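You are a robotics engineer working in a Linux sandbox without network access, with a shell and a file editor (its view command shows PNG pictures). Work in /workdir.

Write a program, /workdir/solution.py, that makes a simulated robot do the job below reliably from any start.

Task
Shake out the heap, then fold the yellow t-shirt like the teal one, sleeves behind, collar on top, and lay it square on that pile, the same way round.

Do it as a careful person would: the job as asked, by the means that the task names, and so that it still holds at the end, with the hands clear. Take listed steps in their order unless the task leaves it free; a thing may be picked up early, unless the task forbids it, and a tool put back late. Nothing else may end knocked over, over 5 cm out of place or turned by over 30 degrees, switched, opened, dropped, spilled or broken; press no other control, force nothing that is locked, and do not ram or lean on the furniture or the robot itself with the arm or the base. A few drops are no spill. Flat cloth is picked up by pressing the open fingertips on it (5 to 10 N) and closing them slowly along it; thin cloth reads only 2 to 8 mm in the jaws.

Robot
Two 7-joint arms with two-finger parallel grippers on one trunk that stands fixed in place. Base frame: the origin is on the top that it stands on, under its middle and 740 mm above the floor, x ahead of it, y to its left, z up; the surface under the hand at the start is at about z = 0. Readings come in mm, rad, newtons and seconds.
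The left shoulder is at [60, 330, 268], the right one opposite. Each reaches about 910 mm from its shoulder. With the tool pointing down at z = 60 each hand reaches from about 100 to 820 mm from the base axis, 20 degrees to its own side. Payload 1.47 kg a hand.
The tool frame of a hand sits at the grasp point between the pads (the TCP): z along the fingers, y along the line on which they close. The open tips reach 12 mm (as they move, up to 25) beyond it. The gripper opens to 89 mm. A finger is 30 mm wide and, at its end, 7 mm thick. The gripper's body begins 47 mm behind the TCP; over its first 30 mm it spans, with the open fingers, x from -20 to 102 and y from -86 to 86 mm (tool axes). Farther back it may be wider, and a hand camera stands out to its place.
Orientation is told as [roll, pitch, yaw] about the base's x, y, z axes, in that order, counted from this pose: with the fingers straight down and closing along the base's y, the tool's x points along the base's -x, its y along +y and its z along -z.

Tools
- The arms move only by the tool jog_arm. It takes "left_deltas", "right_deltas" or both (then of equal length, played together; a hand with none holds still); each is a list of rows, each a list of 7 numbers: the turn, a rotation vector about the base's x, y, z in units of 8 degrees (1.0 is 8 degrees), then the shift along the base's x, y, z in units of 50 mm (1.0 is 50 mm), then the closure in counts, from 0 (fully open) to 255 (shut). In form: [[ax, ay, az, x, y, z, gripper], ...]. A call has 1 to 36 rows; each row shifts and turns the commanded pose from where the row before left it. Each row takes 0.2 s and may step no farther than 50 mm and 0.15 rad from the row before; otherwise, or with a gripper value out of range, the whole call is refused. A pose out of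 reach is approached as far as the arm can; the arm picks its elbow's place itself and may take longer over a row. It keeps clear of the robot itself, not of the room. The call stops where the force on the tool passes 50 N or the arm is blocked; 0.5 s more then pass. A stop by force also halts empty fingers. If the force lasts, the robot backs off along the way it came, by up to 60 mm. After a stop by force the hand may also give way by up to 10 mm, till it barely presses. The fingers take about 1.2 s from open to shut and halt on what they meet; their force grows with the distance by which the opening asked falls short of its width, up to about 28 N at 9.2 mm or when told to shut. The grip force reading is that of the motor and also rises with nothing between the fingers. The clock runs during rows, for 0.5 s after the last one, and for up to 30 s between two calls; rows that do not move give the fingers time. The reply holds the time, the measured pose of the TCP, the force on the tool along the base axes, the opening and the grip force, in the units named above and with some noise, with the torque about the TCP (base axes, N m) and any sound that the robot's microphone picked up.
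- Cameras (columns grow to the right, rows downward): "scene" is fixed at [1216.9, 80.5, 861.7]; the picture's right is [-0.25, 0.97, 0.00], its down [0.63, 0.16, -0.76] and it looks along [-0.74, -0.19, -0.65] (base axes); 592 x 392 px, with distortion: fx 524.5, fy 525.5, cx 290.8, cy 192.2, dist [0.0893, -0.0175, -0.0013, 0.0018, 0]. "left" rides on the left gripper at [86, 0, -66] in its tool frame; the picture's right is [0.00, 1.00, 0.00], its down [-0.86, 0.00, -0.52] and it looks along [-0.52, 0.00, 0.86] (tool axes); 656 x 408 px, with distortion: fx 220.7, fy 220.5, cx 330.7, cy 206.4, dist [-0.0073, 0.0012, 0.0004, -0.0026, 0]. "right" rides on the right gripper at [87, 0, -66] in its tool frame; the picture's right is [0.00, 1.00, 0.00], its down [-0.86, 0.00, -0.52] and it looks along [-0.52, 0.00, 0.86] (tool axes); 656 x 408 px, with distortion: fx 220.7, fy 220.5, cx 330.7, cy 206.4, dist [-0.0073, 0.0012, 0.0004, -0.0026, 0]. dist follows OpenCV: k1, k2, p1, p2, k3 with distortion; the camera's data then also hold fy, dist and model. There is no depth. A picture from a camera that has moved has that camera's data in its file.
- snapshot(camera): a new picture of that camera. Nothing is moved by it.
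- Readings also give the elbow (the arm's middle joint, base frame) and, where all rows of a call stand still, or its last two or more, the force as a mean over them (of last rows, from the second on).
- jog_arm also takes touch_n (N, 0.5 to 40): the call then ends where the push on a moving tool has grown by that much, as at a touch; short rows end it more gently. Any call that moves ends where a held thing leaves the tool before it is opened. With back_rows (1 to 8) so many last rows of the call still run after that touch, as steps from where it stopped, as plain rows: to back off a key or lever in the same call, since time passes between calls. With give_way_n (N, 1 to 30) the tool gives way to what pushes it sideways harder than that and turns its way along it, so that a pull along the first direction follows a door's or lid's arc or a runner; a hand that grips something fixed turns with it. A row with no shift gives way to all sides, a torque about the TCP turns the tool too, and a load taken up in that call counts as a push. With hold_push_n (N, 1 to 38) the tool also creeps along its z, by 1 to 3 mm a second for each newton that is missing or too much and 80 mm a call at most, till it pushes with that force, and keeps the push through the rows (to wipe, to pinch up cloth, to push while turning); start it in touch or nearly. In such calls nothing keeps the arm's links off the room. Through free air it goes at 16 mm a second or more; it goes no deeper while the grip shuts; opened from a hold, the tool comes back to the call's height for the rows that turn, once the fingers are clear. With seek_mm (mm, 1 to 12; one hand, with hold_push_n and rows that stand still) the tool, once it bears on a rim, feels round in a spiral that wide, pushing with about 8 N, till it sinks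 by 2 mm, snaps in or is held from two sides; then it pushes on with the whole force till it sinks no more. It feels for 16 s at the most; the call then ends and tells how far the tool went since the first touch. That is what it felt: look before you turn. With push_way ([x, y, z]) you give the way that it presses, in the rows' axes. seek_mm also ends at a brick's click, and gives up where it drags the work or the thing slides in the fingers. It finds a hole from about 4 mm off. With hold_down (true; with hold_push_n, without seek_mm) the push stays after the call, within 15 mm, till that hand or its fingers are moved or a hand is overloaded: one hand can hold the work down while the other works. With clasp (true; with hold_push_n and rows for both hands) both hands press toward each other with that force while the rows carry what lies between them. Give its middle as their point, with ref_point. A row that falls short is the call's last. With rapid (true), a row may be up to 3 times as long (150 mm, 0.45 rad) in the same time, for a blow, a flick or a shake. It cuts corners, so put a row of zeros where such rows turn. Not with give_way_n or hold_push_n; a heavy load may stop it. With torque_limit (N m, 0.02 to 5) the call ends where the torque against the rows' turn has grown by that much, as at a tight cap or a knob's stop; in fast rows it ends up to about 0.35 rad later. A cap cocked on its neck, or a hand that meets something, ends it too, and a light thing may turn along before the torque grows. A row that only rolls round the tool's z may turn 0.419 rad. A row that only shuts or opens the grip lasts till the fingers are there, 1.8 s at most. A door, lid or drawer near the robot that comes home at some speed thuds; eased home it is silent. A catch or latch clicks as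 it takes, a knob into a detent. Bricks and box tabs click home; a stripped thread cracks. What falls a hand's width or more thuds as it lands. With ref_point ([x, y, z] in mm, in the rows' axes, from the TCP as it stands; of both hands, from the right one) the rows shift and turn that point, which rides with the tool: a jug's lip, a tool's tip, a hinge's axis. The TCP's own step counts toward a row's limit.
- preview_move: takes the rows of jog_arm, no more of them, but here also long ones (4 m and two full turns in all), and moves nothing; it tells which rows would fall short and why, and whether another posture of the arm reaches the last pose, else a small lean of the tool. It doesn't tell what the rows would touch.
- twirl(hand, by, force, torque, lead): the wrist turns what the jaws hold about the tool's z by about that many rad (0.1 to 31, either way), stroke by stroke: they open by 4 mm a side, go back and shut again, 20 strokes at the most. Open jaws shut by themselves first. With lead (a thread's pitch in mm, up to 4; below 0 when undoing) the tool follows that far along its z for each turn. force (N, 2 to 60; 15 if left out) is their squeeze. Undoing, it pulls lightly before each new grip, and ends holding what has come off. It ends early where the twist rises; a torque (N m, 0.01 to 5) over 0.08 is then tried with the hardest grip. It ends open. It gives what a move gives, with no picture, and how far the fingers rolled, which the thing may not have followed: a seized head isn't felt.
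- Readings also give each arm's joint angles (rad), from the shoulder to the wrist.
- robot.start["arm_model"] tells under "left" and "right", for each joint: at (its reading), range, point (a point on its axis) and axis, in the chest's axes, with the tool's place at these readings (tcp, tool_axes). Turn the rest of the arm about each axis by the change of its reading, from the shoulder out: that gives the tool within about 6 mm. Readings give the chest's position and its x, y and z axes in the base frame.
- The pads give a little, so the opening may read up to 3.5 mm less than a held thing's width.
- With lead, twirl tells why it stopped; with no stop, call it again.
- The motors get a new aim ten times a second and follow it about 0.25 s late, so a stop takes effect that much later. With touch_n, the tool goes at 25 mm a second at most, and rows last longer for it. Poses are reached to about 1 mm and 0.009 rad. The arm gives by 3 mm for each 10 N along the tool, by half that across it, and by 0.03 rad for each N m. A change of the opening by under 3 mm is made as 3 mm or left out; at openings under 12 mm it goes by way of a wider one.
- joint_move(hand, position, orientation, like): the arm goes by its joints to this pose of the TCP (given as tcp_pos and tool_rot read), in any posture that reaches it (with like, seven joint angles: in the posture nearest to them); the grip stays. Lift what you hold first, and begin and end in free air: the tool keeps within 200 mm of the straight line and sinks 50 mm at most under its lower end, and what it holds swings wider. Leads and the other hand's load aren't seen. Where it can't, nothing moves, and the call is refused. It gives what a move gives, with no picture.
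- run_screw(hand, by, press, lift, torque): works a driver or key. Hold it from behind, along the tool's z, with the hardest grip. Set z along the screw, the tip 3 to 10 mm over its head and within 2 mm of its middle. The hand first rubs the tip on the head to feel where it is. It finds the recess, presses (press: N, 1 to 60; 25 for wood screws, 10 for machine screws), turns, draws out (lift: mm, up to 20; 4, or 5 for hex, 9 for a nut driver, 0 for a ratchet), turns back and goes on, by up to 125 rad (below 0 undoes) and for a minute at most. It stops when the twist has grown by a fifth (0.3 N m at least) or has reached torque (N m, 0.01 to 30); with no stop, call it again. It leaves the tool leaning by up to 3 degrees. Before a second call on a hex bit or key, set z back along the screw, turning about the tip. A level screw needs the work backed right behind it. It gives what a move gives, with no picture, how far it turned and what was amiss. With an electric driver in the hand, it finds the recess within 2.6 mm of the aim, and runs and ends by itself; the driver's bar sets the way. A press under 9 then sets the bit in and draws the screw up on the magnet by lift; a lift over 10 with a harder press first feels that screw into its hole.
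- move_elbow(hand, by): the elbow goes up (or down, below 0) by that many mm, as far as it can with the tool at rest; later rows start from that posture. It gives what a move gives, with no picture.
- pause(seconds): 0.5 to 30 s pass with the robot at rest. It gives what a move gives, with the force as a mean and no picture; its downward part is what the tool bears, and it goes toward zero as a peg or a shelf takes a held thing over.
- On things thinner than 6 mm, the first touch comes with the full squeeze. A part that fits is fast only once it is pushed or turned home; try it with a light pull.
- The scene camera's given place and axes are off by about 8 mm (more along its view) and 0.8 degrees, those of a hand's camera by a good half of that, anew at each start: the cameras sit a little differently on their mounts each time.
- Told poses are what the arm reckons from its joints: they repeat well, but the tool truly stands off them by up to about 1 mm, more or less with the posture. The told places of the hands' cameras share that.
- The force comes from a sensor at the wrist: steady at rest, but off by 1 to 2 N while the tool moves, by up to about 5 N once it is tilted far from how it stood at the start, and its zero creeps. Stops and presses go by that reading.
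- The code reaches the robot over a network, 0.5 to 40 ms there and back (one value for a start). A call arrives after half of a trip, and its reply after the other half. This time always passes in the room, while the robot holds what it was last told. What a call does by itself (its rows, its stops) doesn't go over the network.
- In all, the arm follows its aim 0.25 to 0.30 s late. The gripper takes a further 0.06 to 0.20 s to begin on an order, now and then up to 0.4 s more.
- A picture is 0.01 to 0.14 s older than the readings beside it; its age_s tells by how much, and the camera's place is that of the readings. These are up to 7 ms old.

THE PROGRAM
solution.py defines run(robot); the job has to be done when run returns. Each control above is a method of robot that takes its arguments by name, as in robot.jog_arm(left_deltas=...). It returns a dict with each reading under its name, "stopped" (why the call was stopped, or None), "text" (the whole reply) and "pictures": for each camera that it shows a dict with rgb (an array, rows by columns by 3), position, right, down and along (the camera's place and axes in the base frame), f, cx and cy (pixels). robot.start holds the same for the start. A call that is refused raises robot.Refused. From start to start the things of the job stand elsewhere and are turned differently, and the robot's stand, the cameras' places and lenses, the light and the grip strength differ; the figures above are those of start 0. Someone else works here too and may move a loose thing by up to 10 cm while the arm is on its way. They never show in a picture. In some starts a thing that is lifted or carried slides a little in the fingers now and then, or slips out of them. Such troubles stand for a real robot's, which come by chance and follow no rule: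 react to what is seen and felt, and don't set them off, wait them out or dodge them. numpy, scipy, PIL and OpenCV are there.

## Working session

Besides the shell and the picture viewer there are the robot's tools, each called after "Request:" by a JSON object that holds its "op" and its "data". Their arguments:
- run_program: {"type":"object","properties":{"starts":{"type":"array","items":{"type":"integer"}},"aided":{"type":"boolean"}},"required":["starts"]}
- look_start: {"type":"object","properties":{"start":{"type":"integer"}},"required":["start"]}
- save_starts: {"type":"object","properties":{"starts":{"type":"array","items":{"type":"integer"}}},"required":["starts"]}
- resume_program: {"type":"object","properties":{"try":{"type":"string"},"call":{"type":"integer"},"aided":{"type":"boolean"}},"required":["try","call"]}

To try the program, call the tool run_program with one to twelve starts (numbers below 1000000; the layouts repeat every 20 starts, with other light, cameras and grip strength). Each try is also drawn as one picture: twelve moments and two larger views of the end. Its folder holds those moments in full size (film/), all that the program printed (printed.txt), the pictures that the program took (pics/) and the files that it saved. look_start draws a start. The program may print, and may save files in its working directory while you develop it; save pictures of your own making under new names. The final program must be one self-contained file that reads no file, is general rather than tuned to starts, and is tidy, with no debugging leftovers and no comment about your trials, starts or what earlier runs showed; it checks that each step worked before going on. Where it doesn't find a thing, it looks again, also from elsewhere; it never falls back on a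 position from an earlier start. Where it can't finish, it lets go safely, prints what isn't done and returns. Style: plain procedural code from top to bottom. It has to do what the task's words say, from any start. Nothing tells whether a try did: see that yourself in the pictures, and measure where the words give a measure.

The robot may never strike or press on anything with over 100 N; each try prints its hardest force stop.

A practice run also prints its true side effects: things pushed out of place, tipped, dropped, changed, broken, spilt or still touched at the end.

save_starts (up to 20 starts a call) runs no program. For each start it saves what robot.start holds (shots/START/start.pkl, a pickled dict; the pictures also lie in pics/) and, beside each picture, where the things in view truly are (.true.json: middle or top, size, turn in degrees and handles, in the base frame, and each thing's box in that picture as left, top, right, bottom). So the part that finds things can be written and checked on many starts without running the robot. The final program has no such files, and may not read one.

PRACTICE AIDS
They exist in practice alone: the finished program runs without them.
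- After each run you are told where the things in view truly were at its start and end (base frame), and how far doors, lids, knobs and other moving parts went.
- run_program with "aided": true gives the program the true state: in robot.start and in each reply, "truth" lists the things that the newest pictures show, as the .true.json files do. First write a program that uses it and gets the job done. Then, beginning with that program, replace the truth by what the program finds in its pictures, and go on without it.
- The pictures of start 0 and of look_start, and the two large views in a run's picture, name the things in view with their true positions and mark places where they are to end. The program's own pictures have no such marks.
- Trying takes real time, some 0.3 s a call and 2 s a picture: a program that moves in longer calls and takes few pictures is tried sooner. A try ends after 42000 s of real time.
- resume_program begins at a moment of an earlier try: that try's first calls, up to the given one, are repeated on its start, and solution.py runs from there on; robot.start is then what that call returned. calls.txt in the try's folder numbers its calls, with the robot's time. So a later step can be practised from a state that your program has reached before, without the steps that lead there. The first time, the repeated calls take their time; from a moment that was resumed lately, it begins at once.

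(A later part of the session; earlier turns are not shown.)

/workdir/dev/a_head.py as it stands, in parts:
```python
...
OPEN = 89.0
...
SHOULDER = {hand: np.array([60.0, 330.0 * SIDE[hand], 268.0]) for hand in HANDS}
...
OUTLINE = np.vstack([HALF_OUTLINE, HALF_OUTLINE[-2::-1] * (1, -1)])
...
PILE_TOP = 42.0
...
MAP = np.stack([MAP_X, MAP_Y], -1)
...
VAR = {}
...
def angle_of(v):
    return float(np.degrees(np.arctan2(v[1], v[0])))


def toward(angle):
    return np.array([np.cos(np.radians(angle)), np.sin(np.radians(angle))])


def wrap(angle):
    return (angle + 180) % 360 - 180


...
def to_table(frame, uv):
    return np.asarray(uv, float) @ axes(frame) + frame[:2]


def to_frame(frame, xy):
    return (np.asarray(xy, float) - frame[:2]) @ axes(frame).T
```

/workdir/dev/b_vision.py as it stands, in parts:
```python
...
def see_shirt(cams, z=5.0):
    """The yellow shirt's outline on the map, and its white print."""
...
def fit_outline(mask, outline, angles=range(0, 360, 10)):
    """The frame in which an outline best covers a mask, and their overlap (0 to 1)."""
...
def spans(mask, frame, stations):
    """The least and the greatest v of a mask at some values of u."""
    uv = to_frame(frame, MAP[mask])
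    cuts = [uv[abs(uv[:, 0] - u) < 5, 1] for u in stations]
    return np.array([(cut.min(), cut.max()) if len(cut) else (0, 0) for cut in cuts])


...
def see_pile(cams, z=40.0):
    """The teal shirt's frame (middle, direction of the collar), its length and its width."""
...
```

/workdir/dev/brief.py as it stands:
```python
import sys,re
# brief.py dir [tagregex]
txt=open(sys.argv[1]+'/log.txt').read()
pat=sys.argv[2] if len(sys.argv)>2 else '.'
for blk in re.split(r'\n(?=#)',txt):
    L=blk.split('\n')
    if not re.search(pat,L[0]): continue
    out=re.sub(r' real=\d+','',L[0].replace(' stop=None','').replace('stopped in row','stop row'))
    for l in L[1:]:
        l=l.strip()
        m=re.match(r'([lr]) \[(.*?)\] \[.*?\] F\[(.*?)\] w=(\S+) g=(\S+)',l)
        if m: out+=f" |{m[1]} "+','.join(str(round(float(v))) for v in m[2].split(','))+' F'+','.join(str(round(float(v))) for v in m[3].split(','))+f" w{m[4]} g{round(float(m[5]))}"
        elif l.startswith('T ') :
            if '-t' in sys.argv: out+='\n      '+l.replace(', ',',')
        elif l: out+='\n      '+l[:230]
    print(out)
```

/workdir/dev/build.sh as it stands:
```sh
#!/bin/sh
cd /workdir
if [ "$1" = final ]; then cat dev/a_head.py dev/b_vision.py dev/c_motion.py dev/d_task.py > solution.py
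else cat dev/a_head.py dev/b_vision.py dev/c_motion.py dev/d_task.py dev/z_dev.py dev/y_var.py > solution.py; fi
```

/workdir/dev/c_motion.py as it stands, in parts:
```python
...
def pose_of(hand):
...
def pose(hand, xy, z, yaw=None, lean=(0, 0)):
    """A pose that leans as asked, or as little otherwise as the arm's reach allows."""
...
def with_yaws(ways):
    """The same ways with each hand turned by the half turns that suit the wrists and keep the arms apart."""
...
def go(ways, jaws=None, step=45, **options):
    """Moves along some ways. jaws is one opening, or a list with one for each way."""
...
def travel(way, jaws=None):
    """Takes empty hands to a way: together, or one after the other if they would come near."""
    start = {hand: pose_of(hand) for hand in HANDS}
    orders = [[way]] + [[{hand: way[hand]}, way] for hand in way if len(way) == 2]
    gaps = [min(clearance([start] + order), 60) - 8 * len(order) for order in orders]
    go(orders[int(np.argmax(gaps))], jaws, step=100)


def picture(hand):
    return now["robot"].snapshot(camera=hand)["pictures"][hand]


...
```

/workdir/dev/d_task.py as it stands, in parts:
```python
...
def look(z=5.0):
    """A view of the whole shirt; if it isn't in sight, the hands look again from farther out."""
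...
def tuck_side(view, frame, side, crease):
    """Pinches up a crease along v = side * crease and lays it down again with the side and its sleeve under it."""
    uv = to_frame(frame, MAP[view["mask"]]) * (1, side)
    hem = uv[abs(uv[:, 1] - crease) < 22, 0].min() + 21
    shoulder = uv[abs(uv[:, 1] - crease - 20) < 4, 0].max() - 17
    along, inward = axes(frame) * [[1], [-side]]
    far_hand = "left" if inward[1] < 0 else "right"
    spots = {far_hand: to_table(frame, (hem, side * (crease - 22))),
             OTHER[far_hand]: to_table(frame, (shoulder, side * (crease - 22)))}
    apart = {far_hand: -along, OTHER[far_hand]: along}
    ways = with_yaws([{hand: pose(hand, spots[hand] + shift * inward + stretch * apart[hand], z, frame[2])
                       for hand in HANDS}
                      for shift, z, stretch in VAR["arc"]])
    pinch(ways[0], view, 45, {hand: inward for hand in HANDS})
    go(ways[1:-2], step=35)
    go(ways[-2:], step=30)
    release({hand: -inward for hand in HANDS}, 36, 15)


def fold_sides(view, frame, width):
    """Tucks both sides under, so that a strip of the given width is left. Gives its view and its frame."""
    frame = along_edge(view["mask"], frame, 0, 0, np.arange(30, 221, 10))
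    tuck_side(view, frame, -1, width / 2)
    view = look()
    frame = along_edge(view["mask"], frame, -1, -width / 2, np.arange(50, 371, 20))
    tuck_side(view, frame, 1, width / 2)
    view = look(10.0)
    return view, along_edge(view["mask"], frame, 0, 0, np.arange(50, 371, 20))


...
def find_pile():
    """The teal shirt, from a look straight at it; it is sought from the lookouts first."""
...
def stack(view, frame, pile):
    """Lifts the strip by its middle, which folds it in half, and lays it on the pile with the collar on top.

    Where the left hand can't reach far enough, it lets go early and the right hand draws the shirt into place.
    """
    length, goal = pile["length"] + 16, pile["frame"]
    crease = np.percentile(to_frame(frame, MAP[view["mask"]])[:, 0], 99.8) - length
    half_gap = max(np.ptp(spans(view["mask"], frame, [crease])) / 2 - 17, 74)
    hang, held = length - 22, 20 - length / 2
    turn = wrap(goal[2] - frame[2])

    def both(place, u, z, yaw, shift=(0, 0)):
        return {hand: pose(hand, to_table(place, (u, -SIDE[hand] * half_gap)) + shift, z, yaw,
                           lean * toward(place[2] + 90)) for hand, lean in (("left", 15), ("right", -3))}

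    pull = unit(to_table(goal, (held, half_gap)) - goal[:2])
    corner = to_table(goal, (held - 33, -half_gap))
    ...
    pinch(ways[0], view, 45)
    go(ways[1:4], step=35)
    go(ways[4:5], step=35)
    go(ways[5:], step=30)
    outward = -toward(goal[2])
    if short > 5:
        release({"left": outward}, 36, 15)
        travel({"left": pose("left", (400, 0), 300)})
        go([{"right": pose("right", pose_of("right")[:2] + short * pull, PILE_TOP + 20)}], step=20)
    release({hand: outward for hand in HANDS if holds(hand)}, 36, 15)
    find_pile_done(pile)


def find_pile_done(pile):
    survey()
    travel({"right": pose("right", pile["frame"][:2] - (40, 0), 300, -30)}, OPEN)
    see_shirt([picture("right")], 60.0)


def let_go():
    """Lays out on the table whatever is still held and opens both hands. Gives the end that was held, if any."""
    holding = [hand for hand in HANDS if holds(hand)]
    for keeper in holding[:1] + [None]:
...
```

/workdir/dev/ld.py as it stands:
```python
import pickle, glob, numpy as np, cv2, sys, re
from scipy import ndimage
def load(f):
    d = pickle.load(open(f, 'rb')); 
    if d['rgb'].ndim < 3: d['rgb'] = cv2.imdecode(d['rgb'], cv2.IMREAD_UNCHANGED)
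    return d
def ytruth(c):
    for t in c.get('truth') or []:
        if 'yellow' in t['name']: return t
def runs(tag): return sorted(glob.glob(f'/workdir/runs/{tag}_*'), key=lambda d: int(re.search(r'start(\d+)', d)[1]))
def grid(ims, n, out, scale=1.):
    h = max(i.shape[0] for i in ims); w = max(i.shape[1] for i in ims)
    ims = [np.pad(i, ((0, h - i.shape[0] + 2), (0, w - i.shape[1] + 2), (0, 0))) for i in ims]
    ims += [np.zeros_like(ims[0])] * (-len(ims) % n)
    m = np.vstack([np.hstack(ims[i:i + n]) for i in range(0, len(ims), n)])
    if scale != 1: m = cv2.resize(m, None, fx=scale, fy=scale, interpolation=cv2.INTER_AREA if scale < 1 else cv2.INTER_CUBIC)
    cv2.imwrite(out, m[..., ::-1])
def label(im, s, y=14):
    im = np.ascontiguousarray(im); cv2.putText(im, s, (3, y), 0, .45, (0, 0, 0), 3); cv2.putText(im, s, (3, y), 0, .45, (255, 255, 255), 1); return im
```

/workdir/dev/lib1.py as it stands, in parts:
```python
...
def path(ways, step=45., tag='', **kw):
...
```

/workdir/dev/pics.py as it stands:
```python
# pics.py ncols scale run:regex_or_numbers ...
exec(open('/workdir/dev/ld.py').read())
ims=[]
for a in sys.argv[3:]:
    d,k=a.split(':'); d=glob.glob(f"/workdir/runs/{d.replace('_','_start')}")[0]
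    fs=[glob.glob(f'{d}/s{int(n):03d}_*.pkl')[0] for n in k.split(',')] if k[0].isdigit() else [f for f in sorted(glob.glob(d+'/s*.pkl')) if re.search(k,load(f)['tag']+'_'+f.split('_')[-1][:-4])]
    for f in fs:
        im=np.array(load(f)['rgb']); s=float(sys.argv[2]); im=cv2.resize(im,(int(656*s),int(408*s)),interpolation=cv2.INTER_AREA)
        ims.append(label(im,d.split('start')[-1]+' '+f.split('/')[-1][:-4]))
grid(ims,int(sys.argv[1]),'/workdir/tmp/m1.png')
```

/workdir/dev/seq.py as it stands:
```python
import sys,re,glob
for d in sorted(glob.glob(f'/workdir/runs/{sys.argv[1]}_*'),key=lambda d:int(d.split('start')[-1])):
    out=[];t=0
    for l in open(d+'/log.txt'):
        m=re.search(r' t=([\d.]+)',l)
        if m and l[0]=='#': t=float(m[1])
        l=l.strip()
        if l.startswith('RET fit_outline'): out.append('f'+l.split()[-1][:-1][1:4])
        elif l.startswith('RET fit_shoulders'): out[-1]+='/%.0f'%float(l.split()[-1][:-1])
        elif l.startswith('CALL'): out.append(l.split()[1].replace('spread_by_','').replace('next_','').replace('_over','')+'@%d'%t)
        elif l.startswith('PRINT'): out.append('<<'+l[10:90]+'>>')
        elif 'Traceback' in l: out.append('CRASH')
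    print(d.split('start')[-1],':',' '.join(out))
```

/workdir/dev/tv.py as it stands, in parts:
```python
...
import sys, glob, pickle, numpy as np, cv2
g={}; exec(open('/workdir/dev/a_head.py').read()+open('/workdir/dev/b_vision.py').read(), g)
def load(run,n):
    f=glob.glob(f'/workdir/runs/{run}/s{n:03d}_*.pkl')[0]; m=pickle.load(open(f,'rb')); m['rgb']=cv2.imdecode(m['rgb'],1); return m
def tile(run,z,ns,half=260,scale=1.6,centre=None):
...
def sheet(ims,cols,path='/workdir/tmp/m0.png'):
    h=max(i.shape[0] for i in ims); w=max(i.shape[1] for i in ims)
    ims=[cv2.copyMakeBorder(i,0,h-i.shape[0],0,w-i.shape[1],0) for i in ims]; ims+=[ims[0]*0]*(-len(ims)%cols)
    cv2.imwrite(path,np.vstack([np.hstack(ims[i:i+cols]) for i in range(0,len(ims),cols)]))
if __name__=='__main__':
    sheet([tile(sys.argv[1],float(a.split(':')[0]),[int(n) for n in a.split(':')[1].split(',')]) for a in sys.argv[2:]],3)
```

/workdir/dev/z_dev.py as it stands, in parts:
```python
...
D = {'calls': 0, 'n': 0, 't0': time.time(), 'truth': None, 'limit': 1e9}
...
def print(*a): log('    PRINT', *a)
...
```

View /workdir/tmp/m1.png

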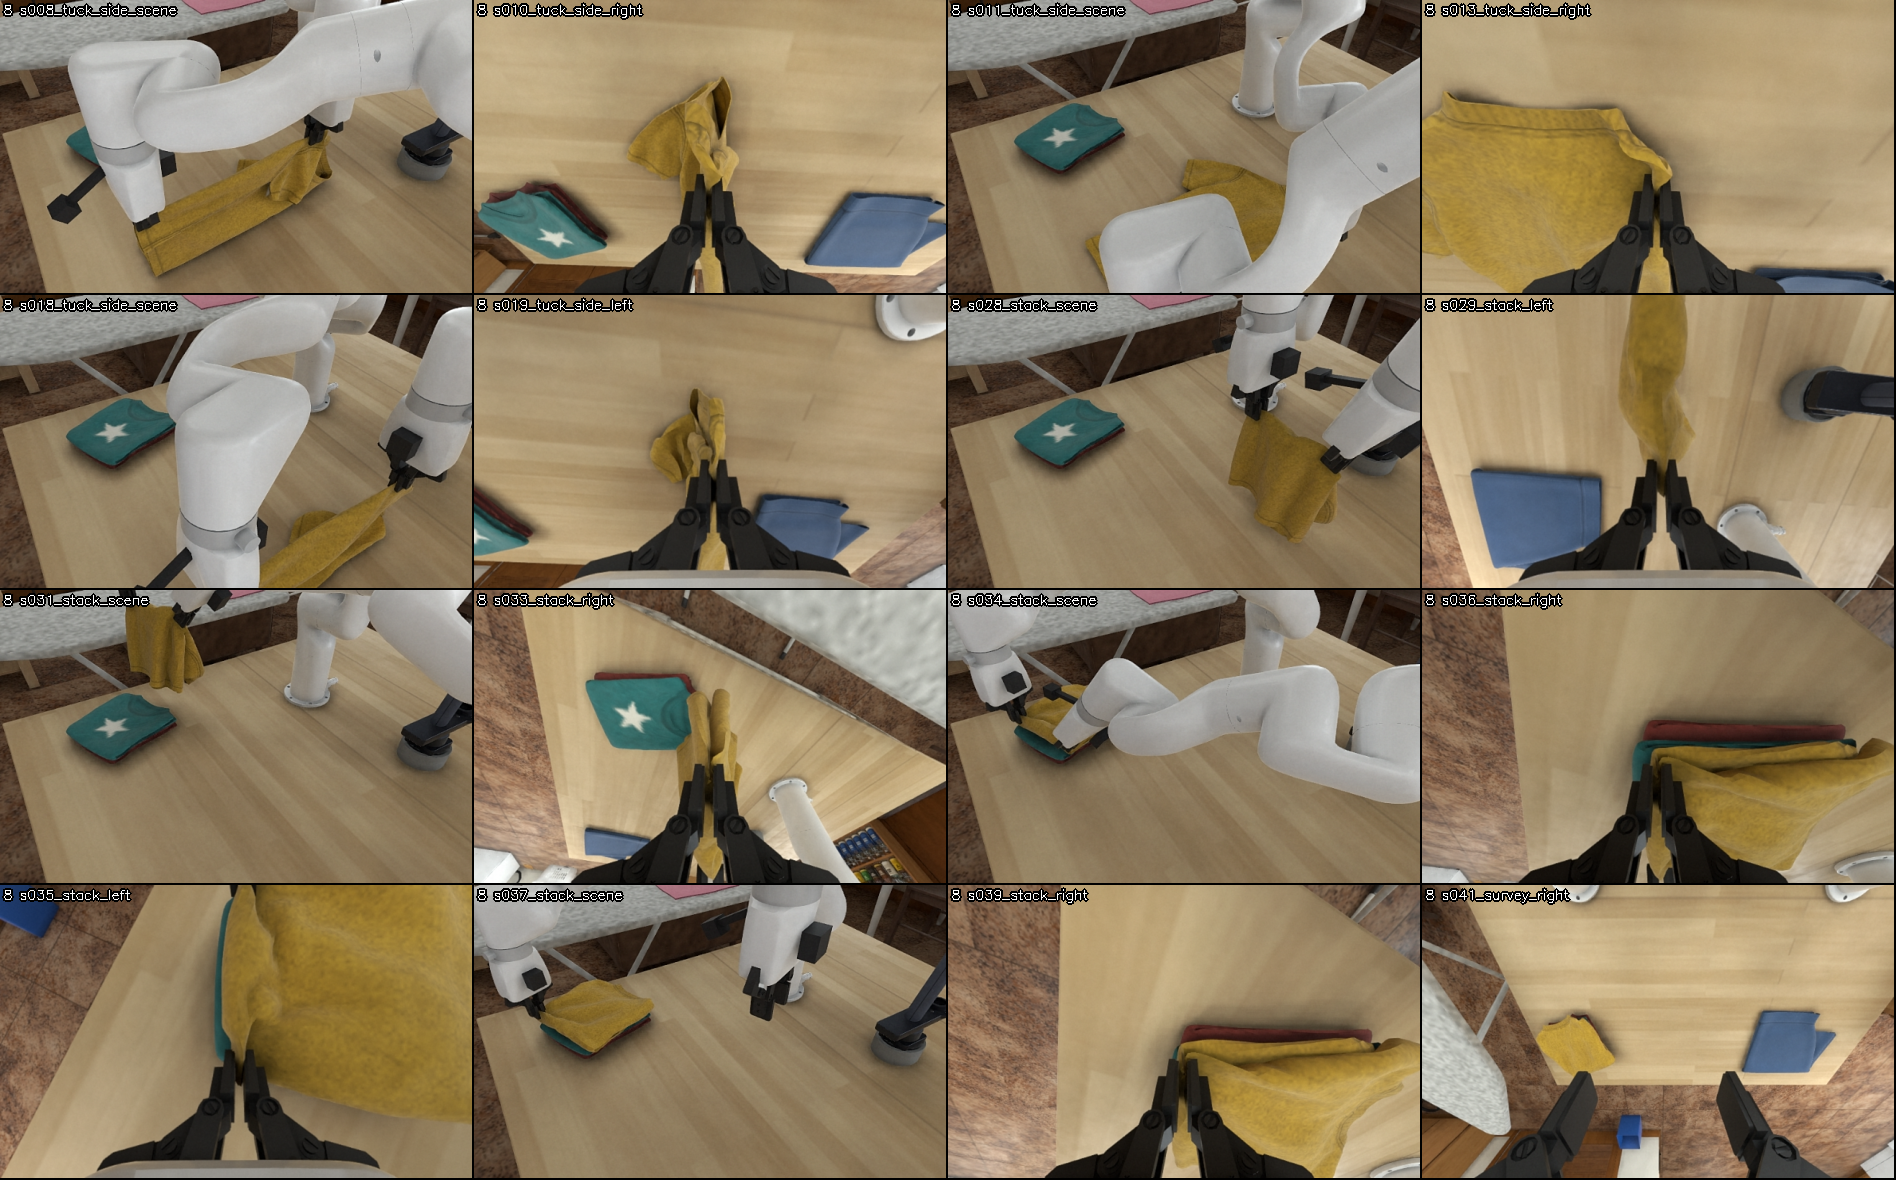

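```bash
cd /workdir; cat > dev/meas.py <<'E'
import sys; sys.path.insert(0,'/workdir/dev')
from tv import *
globals().update({k:v for k,v in g.items() if k not in ('load',)})
np.set_printoptions(suppress=True,precision=0,linewidth=220)
def prof(run,z,ns,F,st):
    v=see_shirt([load(run,n) for n in ns],z); s=spans(v['mask'],np.array(F),st); uv=to_frame(np.array(F),MAP[v['mask']])
    print(ns,'u',uv[:,0].min().round(),uv[:,0].max().round()); print('  lo',s[:,0]); print('  hi',s[:,1]); print('  w ',s[:,1]-s[:,0])
if __name__=='__main__':
    r='012_start8'; st=np.arange(10,420,30)
    prof(r,5,[1,2],[640.6,32.5,183.4],st); prof(r,5,[14,15],[640.6,32.5,183.4],st);prof(r,5,[14,15],[639.7,48.9,185.7],st); prof(r,10,[24,25],[639.7,48.9,185.7],st)
    for z in (50,60): prof(r,z,[42],[549,-434,203],np.arange(-110,111,20))
    p=see_pile([load(r,5)],36.); print(p['frame'],p['length'],p['width'])
    print(spans(p['mask'],np.array([549,-434,203]),np.arange(-110,111,20)).T)
E
python3 dev/meas.py; python3 - <<'E'
import sys; sys.path.insert(0,'/workdir/dev')
from tv import *
sheet([tile('012_start8',38,[5],160,4,(549,-434)),tile('012_start8',56,[42],160,4,(549,-434))],2)
E
```

```text
[1, 2] u -5.0 427.0
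  lo [-158. -158. -158. -156. -157. -157. -157. -157. -203. -223. -240. -222. -178.  -41.]
  hi [160. 159. 157. 157. 155. 158. 158. 156. 188. 222. 233. 213. 179. 113.]
  w  [319. 317. 315. 313. 313. 315. 315. 313. 391. 445. 473. 435. 357. 154.]
[14, 15] u -9.0 432.0
  lo [-107. -110. -108. -106. -104. -101. -101.  -99.  -98.  -98.  -98.  -98.  -98.  -95.]
  hi [154. 155. 151. 151. 149. 152. 152. 150. 186. 216. 233. 213. 177. 117.]
  w  [261. 265. 259. 257. 253. 253. 253. 249. 284. 315. 331. 311. 275. 212.]
[14, 15] u -13.0 435.0
  lo [-91. -95. -94. -94. -93. -92. -92. -92. -91. -93. -95. -96. -96. -91.]
  hi [170. 170. 165. 164. 161. 162. 161. 158. 157. 214. 237. 225. 187. 136.]
  w  [261. 265. 259. 258. 254. 254. 253. 250. 248. 307. 332. 320. 284. 227.]
[24, 25] u -13.0 434.0
  lo [-85. -88. -89. -90. -90. -90. -91. -91. -89. -90. -91. -92. -91. -87.]
  hi [102. 102.  99.  98.  97.  98.  97.  96.  95.  92.  93.  98.  99.  98.]
  w  [187. 190. 188. 188. 187. 188. 188. 187. 184. 182. 183. 190. 189. 185.]
[42] u -129.0 118.0
  lo [ -94.  -99.  -95.  -97.  -99. -102. -105. -106. -106. -103. -100.  -71.]
  hi [101. 104. 105. 104. 105. 107. 110. 114. 115. 111. 104.  68.]
  w  [195. 204. 201. 201. 204. 209. 216. 220. 221. 214. 204. 139.]
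[42] u -123.0 118.0
  lo [ -83.  -99.  -95.  -96.  -98. -101. -104. -106. -105. -103. -100.  -71.]
  hi [ 96.  98. 100.  99. 100. 100. 104. 107. 109. 106. 101.  66.]
  w  [179. 198. 196. 195. 198. 202. 208. 213. 214. 209. 201. 137.]
[ 554. -437. -157.] 211.84540397095049 176.9491414611096
[[-66. -79. -80. -80. -81. -82. -83. -84. -84. -84. -82.   0.]
 [ 71.  86.  87.  89.  90.  92.  93.  93.  94.  94.  86.   0.]]
```

View /workdir/tmp/m0.png

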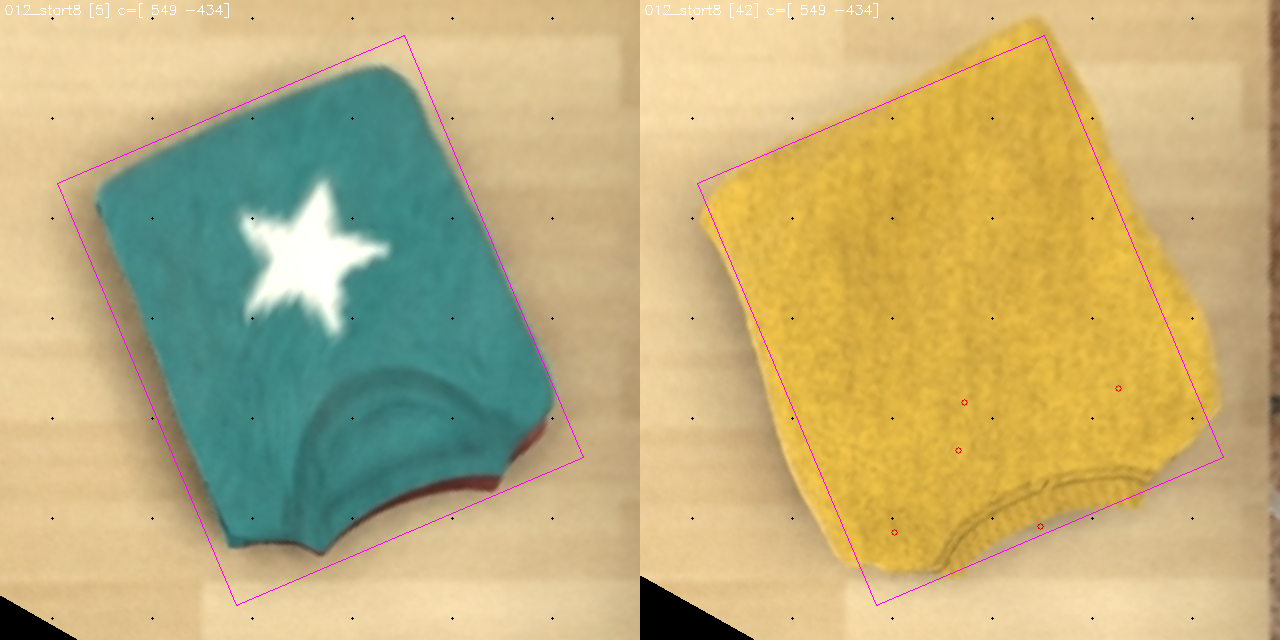

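```bash
cd /workdir; python3 - <<'E'
p='dev/d_task.py'; s=open(p).read()
s=s.replace('''length, goal = pile["length"] + 16, pile["frame"]''','''length, goal = pile["length"] + 7, pile["frame"]''')
s=s.replace('''hang, held = length - 22, 20 - length / 2''','''hang, held = length - 22, 21 - length / 2''')
s=s.replace('''/ 2 - 17, 74)''','''/ 2 - 17, 70)''')
s=s.replace('''(("left", 15), ("right", -3))''','''(("left", 17), ("right", -5))''')
s=s.replace('''to_table(frame, (shoulder, side * (crease - 22)))}''','''to_table(frame, (shoulder, side * (crease - 24)))}''')
s=s.replace('''        go([{"right": pose("right", pose_of("right")[:2] + short * pull, PILE_TOP + 20)}], step=20)
''','''        go([{"right": pose("right", pose_of("right")[:2] + 1, PILE_TOP + 20)}], step=20)
        go([{"right": pose("right", pose_of("right")[:2] + short * pull, PILE_TOP + 20)}], step=20)
''')
s=s.replace('''    see_shirt([picture("right")], 60.0)
''','''    see_shirt([picture("right")], 60.0)
    for turn in (0, 90):
        back = toward(pile["frame"][2] - turn)
        travel(with_yaws([{"right": np.r_[pile["frame"][:2] + 150 * back, 90, angle_of(-back), -15 * back]}])[0], OPEN)
        picture("right")
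''')
open(p,'w').write(s)
E
cat > dev/y_var.py <<'E'


def variant(n):
    D['limit'] = 345
    VAR.update(reach=735, arc=((0, 8, 0), (10, 58, 2), (47, 112, 2), (105, 146, 2), (154, 155, 2), (30, 30, 2), (-6, 12, 2)))
def resumed():
    view = look(); frame = fit_outline(view['mask'], OUTLINE)[0]
    pile = find_pile()
    stack(*fold_sides(view, frame, pile["width"] - 4), pile)
E
sed -i 's/fold_sides(view, frame, width)/fold_sides(view, frame, width)/' dev/d_task.py; sh dev/build.sh;  python3 dev/mock.py 8 f; grep -n "stack\|find_pile_done" tmp/mock_start8/log.txt | tail -12
```

```text
side 14.6 s
side 16.6 s
stack 34.8 s
143:#72 [stack] PIC s042 right
144:#73 [stack.release] t=59.1 real=5 stop=None
147:#74 [stack.release] t=60.2 real=5 stop=None
150:#75 [find_pile_done.survey.travel] t=63.3 real=5 stop=None
153:#76 [stack.find_pile_done.survey] PIC s043 left
154:#77 [stack.find_pile_done.survey] PIC s044 right
155:#78 [stack.find_pile_done.travel] t=64.6 real=5 stop=None
158:#79 [stack.find_pile_done] PIC s045 right
159:#80 [stack.find_pile_done.travel] t=66.5 real=5 stop=None
162:#81 [stack.find_pile_done] PIC s046 right
163:#82 [stack.find_pile_done.travel] t=68.0 real=5 stop=None
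166:#83 [stack.find_pile_done] PIC s047 right
```

Request:
{"op": "resume_program", "data": {"try": "009_start8", "call": 110, "aided": true}}

```text
start 8: the program ran to its end; ended at 285 s after 86 calls; force stops 0; side effects: none; picture: runs/013_start8/film.png
truly, at the start (base frame, mm): small yellow t-shirt middle [553.0, -1.0, 32.0], its own corners (two of the hem, then the upper outer ends) [[474.0, -6.0, 1.0], [546.0, 3.0, 1.0], [602.0, -99.0, 1.0], [498.0, 76.0, 1.0]], the middle of its top edge [637.0, -23.0, 5.0], 21% lying open; folded small teal t-shirt middle [549.0, -434.0, 31.0], turned 113.0 degrees; folded small red t-shirt middle [542.0, -442.0, 10.0], turned 110.0 degrees
truly, at the end (base frame, mm): small yellow t-shirt middle [547.0, -399.0, 47.0], its own corners (two of the hem, then the upper outer ends) [[439.0, -350.0, 10.0], [483.0, -486.0, 54.0], [483.0, -384.0, 58.0], [488.0, -407.0, 51.0]], the middle of its top edge [460.0, -432.0, 28.0], 28% lying open; folded small red t-shirt middle [554.0, -448.0, 10.0], turned 107.0 degrees; folded small teal t-shirt middle [588.0, -453.0, 31.0], turned 103.0 degrees
```

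```bash
cd /workdir; python3 dev/brief.py runs/013_start8 | cut -c1-200 | grep -v PIC | tail -32; grep -E "^#(1|84) " runs/013_start8/log.txt;  python3 dev/pics.py 4 0.72 013_8:31,33,34,36,35,37,38,39,40,41,42,44,45,46,47,25
```

```text
      RET drift [-6.0, 0.0]
      RET drift [-6.0, 0.0]
#31 [fold_sides.tuck_side.pinch] t=225.9 |l 251,-69,32 F1,0,0 w45.2 g0 |r 614,-54,33 F-1,0,1 w45.2 g0
#32 [fold_sides.tuck_side.pinch] t=228.6 |l 251,-49,28 F1,0,7 w6.0 g6 |r 615,-31,28 F0,-1,6 w4.0 g18
#33 [fold_sides.tuck_side.pinch] t=230.9 |l 252,-49,28 F0,0,0 w4.4 g25 |r 615,-31,28 F0,-1,6 w4.0 g25
#34 [fold_sides.tuck_side] t=233.2 |l 242,110,174 F1,0,0 w4.0 g25 |r 606,120,176 F-1,0,0 w3.6 g25
#38 [fold_sides.tuck_side] t=236.3 |l 252,-54,36 F0,0,0 w4.0 g25 |r 618,-38,35 F0,0,2 w4.0 g25
#42 [fold_sides.tuck_side.release] t=237.6 |l 253,-71,36 F0,0,0 w35.6 g0 |r 618,-56,35 F-1,0,1 w36.0 g0
#43 [fold_sides.tuck_side.release] t=238.9 |l 253,-87,109 F0,0,0 w35.2 g0 |r 619,-71,108 F-1,0,1 w36.0 g0
#44 [look.survey.travel] t=242.4 |l 290,130,450 F0,0,0 w88.8 g0 |r 291,-130,450 F0,0,1 w88.8 g0
      RET along_edge [643.1, 21.6, 181.6]
      CALL stack [[643.1, 21.6, 181.6], {'frame': [552.8, -435.5, -156.7], 'length': 208.564, 'width': 174.658}]
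#47 [stack.pinch.travel] t=246.3 |l 429,93,87 F0,0,0 w45.2 g0 |r 432,-55,89 F0,0,0 w44.9 g0
      RET drift [0.0, -2.0]
      RET drift [0.0, 0.0]
#50 [stack.pinch] t=248.6 |l 428,91,33 F0,0,0 w45.2 g0 |r 432,-56,34 F0,0,0 w44.9 g0
#51 [stack.pinch] t=253.6 |l 431,88,30 F1,-1,6 w4.4 g25 |r 434,-55,28 F0,1,5 w4.8 g25
#52 [stack] t=255.9 |l 291,90,243 F0,0,0 w4.0 g25 |r 295,-61,244 F0,0,0 w4.4 g25
#56 [stack] t=260.3 |l 234,-373,283 F0,0,0 w4.0 g25 |r 294,-509,284 F0,0,0 w4.4 g24
#60 [stack] t=264.0 |l 437,-286,83 F0,0,0 w4.0 g25 |r 496,-424,84 F-1,1,0 w4.4 g25
#64 [stack.release] t=265.2 |l 454,-278,82 F0,0,0 w36.0 g0 |r 496,-424,84 F-1,0,0 w4.4 g25
#65 [stack.release] t=267.2 |l 461,-254,152 F1,0,0 w36.0 g0 |r 496,-424,84 F-1,0,0 w4.4 g25
#66 [stack.travel] t=268.6 |l 399,0,325 F1,1,0 w36.0 g0 |r 496,-424,84 F-1,0,0 w4.4 g25
#67 [stack] t=270.1 |l 399,0,324 F0,0,0 w36.0 g0 |r 497,-420,86 F-1,0,0 w4.4 g25
#71 [stack] t=272.6 |l 399,0,324 F0,0,0 w36.0 g0 |r 662,-465,85 F-2,0,0 w4.4 g25
#75 [stack.release] t=273.9 |l 399,0,324 F0,0,0 w36.0 g0 |r 678,-459,86 F-1,0,0 w36.4 g0
#76 [stack.release] t=275.0 |l 399,0,324 F0,0,0 w36.0 g0 |r 691,-452,158 F-1,0,0 w36.4 g0
#77 [find_pile_done.survey.travel] t=278.4 |l 290,130,450 F0,0,0 w88.8 g0 |r 289,-130,452 F0,0,0 w88.4 g0
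#78 [find_pile_done.survey.straighten_arms] t=279.7 |l 290,130,450 F0,0,0 w88.8 g0 |r 290,-131,451 F0,0,0 w88.4 g0
#81 [stack.find_pile_done.travel] t=281.1 |l 290,130,450 F0,0,0 w88.8 g0 |r 512,-437,324 F-1,0,0 w88.4 g0
#83 [stack.find_pile_done.travel] t=283.3 |l 290,130,450 F0,0,0 w88.8 g0 |r 410,-496,113 F-1,0,0 w88.4 g0
#85 [stack.find_pile_done.travel] t=285.0 |l 290,130,450 F0,0,0 w88.8 g0 |r 492,-291,113 F-1,0,2 w88.4 g0
#1 [look.survey.travel] t=196.3 real=8 stop=None
#84 [stack.find_pile_done] PIC s046 right
```

View /workdir/tmp/m1.png

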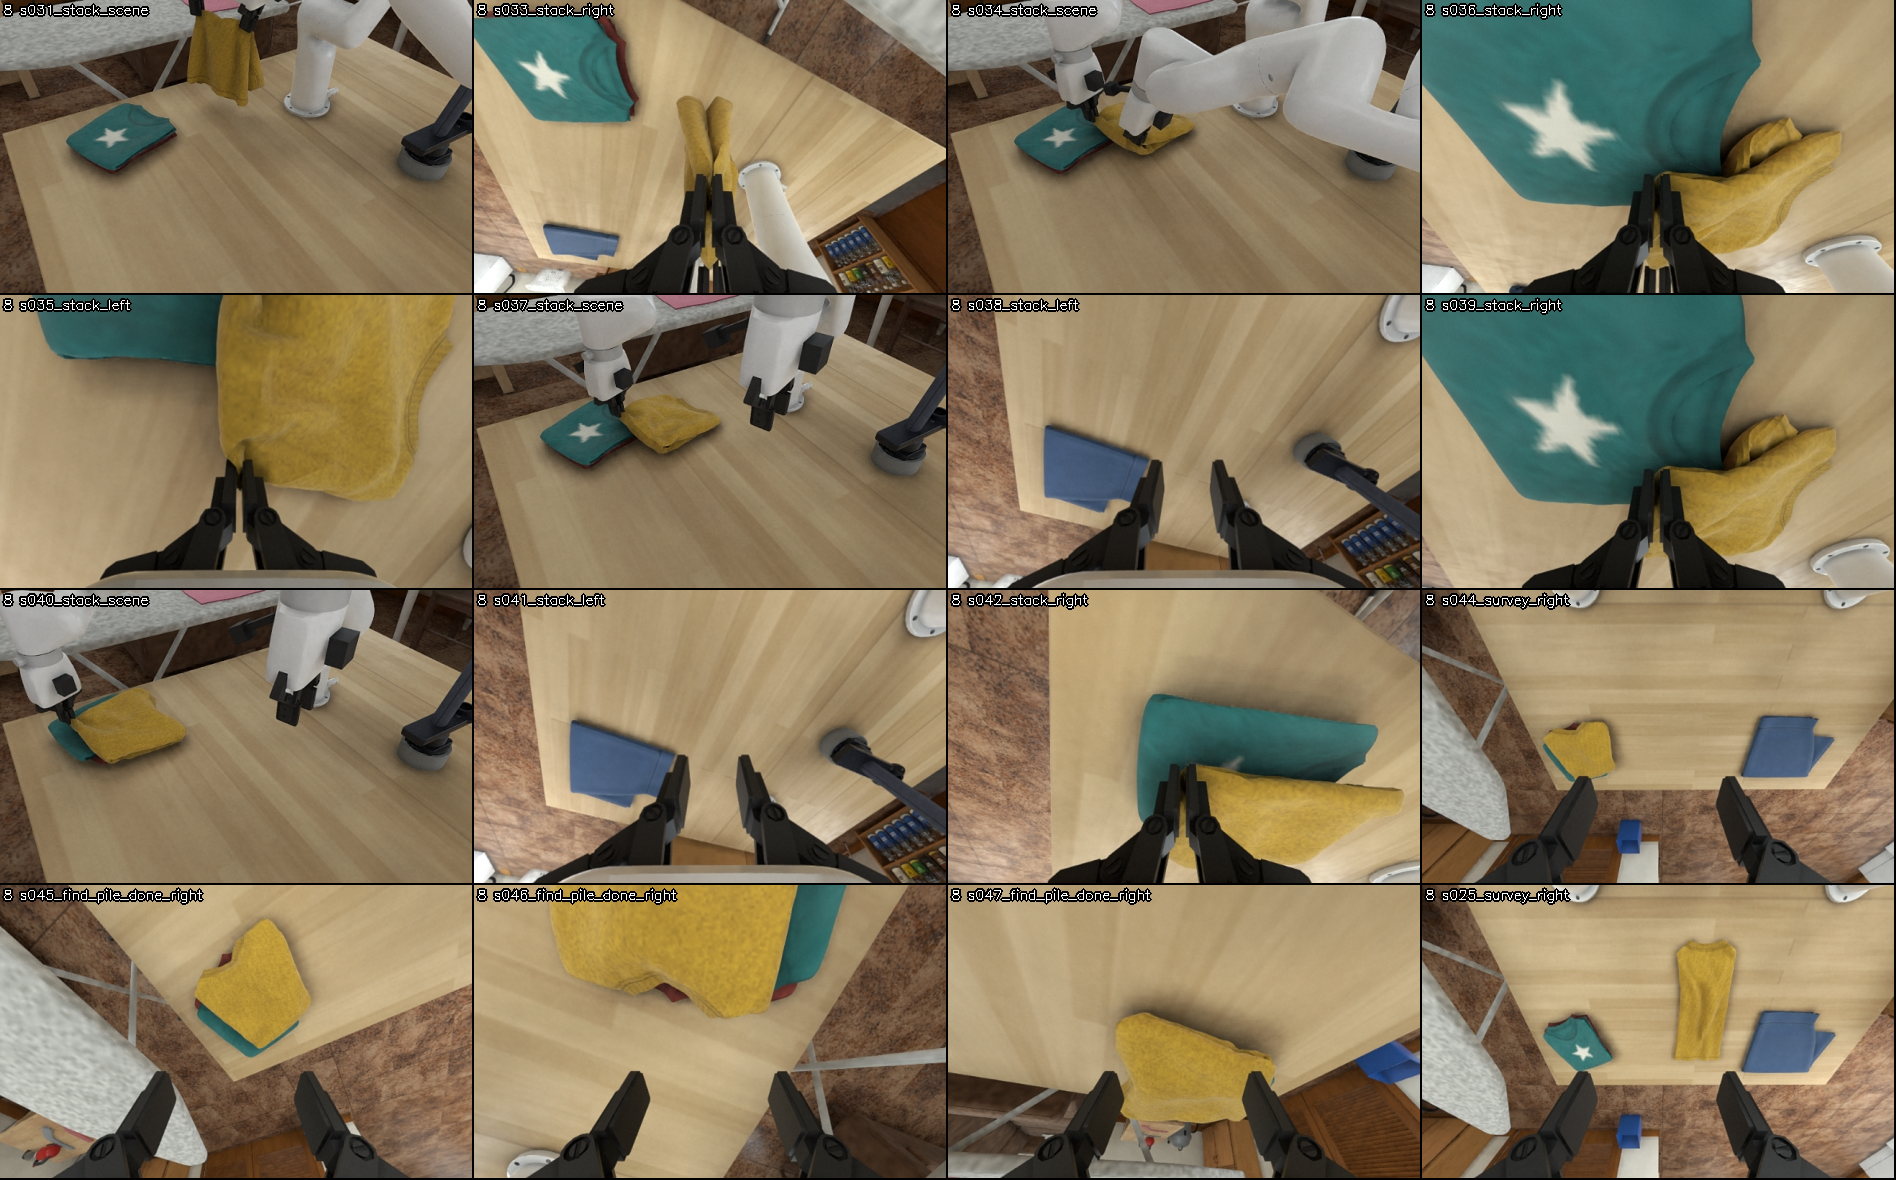

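```bash
cd /workdir; grep -E "along_edge|real=" runs/013_start8/log.txt | grep -E "along|#83"; cat > tmp/a.py <<'E'
import sys, json; sys.path.insert(0,'/workdir/dev')
from meas import *
r='013_start8'; st=np.arange(10,420,30)
prof(r,10,[24,25],[643.1, 21.6, 181.6],st)
sheet([tile(r,5,[14,15]),tile(r,10,[24,25]),tile(r,50,[45],160,2.6)],3)
for n in range(20):
    th=json.load(open(f'/workdir/shots/{n}/pics/000_scene.true.json'))['things']
    t=[t for t in th if 'teal' in t['name']][0]; goal=np.r_[t['centre'][:2],t['yaw']+90]
    c=to_table(goal,(-88,-72)); out=[]
    for R in (815,835):
        for dirn in (toward(goal[2]),toward(goal[2]-90)):
            out.append(next((d for d in range(0,400,5) if np.linalg.norm(c+d*dirn-SHOULDER['left'][:2])<R),999))
    print(n,goal[:2],wrap(goal[2]-180),round(np.linalg.norm(c-SHOULDER['left'][:2])),out)
E
python3 tmp/a.py
```

```text
    RET along_edge [642.6, 32.2, 183.2]
    RET along_edge [642.6, 32.4, 182.6]
    RET along_edge [643.1, 21.6, 181.6]
#83 [stack.find_pile_done.travel] t=283.3 real=1115 stop=None
[24, 25] u -2.0 431.0
  lo [-91. -90. -85. -85. -84. -83. -84. -85. -83. -80. -77. -78. -77. -77.]
  hi [91. 91. 90. 87. 84. 83. 80. 79. 77. 76. 79. 84. 87. 91.]
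  w  [182. 180. 174. 172. 168. 166. 164. 164. 160. 156. 156. 162. 164. 168.]
0 [ 440. -355.] -22.0 814 [0, 0, 0, 0]
1 [ 450. -332.] 16.0 728 [0, 0, 0, 0]
2 [ 487. -392.] -8.0 845 [45, 45, 15, 15]
3 [ 636. -430.] -11.0 978 [215, 999, 185, 320]
4 [ 575. -336.] 9.0 829 [25, 20, 0, 0]
5 [ 467. -437.] -11.0 875 [90, 95, 60, 60]
6 [ 540. -458.] -5.0 924 [175, 165, 140, 130]
7 [ 612. -438.] 7.0 932 [245, 150, 195, 125]
8 [ 549. -434.] 23.0 857 [999, 45, 95, 25]
9 [ 514. -408.] -27.0 910 [110, 999, 85, 270]
10 [ 526. -364.] 32.0 772 [0, 0, 0, 0]
11 [ 485. -363.] -5.0 815 [5, 5, 0, 0]
12 [ 523. -356.] -4.0 833 [30, 30, 0, 0]
13 [ 446. -455.] -11.0 878 [95, 95, 65, 65]
14 [ 462. -425.] 28.0 788 [0, 0, 0, 0]
15 [ 582. -399.] 23.0 852 [145, 40, 55, 20]
16 [ 564. -454.] -10.0 946 [185, 235, 155, 195]
17 [ 605. -418.] 32.0 865 [999, 55, 999, 35]
18 [ 478. -417.] -8.0 859 [65, 65, 40, 35]
19 [ 613. -378.] -12.0 926 [140, 260, 115, 200]
```

View /workdir/tmp/m0.png

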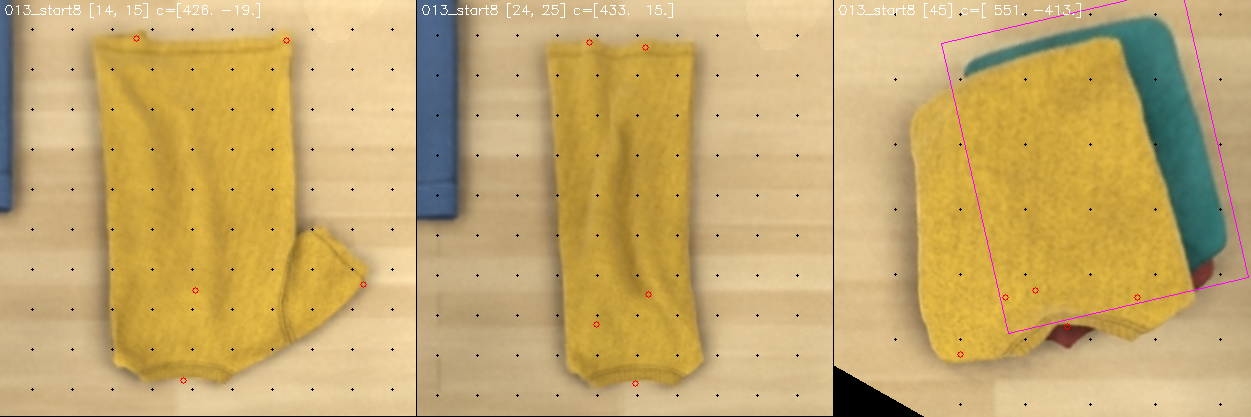

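```bash
cd /workdir; python3 dev/seq.py 009 | cut -c1-700; python3 dev/mont.py 009 all 0.5 1:13
```

```text
0 : f.17/29 lift_heap@7 drag_out@15 f.31/10 tip@31 f.51/16 tip@65 f.80/7 hem@105 f.80/8 shoulders@146 f.93/5 fold@177 <<ting over: the hands have no room there>> let_go@177 f.93/5 shoulders@184 f.89/5 fold@215 fold@240 fold@270 stack@298
1 : f.18/50 lift_heap@6 drag_out@13 f.32/11 tip@28 f.52/9 tip@59 f.81/7 hem@97 f.81/5 shoulders@137 f.95/3 fold@168 fold@187 <<ting over: stopped in row 2 (right hand): the force on the tool passed its limit>> let_go@192 f.71/4 shoulders@200 f.83/8 hem@233 f.91/3 shoulders@263 f.93/2 fold@302 fold@319 fold@337
2 : f.18/28 lift_heap@8 drag_out@15 f.32/14 tip@30 f.49/14 tip@59 f.60/17 tip@90 f.79/2 shoulders@126 hem@126 tip@126 f.73/11 hem@154 f.90/3 hem@181 f.86/7 shoulders@214 f.87/4 fold@249 fold@267 fold@283 stack@302
3 : f.22/25 lift_heap@5 drag_out@13 f.31/20 tip@28 drag_out@37 f.45/8 tip@52 f.52/14 tip@83 f.36/18 tip@109 f.44/13 tip@141 f.36/19 tip@167 f.41/12 tip@202 f.69/12 tip@228 f.88/7 hem@257 f.92/3 shoulders@287 f.96/5 fold@314 fold@338 <<ting over: the fingers closed on nothing>> let_go@347
4 : f.22/50 lift_heap@8 drag_out@16 f.32/10 tip@34 drag_out@43 f.39/8 tip@61 f.53/15 tip@94 f.80/3 hem@125 f.77/7 shoulders@161 f.92/5 fold@194 <<ting over: a hand fell short of its aim>> let_go@213 f.75/7 hem@227 lift_heap@227 drag_out@254 f.30/10 tip@270 drag_out@284 f.37/11 tip@301 f.38/31 tip@330
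6 : f.19/17 lift_heap@9 drag_out@17 f.28/12 tip@31 f.36/8 tip@64 f.31/10 tip@96 f.33/10 tip@132 f.81/7 hem@171 f.89/2 shoulders@207 f.93/3 fold@234 fold@254 <<ting over: the hands have no room there>> let_go@254 f.78/7 hem@261 lift_heap@261 drag_out@291 f.27/8 tip@308
7 : f.19/18 lift_heap@10 drag_out@21 f.28/9 tip@37 drag_out@47 f.38/12 tip@62 f.57/9 tip@93 f.62/13 tip@129 f.85/8 hem@169 f.84/4 shoulders@207 f.90/3 fold@236 <<ting over: the fingers closed on nothing>> let_go@245 drag_out@249 f.42/6 lift_heap@268 drag_out@277 f.36/10 tip@292 f.51/16 tip@319
8 : f.22/50 lift_heap@5 drag_out@13 f.30/10 tip@28 drag_out@38 f.39/17 tip@54 f.55/15 tip@81 f.86/5 shoulders@109 hem@109 f.85/6 shoulders@156 f.94/8 fold@195 fold@217 <<ting over: the hands have no room there>> let_go@217 f.73/8 hem@225 lift_heap@225 drag_out@255 f.29/12 tip@278 f.51/7 tip@320
12 : f.20/13 lift_heap@5 drag_out@12 f.32/11 tip@29 f.48/6 tip@60 f.82/2 shoulders@100 hem@100 f.49/7 tip@142 f.58/5 tip@184 f.82/10 hem@220 f.88/4 shoulders@251 hem@251 f.90/2 shoulders@281 f.93/5 fold@311 <<ting over: a hand fell short of its aim>> let_go@324 drag_out@327 f.92/5 shoulders@340
13 : f.20/15 lift_heap@10 drag_out@17 f.25/15 tip@31 f.32/12 tip@71 f.71/7 hem@102 f.86/2 shoulders@142 f.92/3 fold@171 fold@189 fold@208 stack@226
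14 : f.20/17 lift_heap@11 drag_out@17 f.30/7 tip@33 f.40/18 tip@66 f.51/19 tip@99 f.75/7 hem@138 f.79/6 shoulders@179 hem@179 f.84/4 shoulders@219 f.88/4 fold@247 fold@267 fold@290 stack@321 <<ting over: the fingers closed on nothing>> let_go@344
16 : f.21/50 lift_heap@10 drag_out@18 f.32/8 tip@34 f.47/14 tip@65 f.55/8 tip@106 f.56/8 tip@143 f.58/13 tip@185 f.48/12 tip@213 f.65/4 tip@253 f.82/3 hem@286 f.71/5 shoulders@329
```

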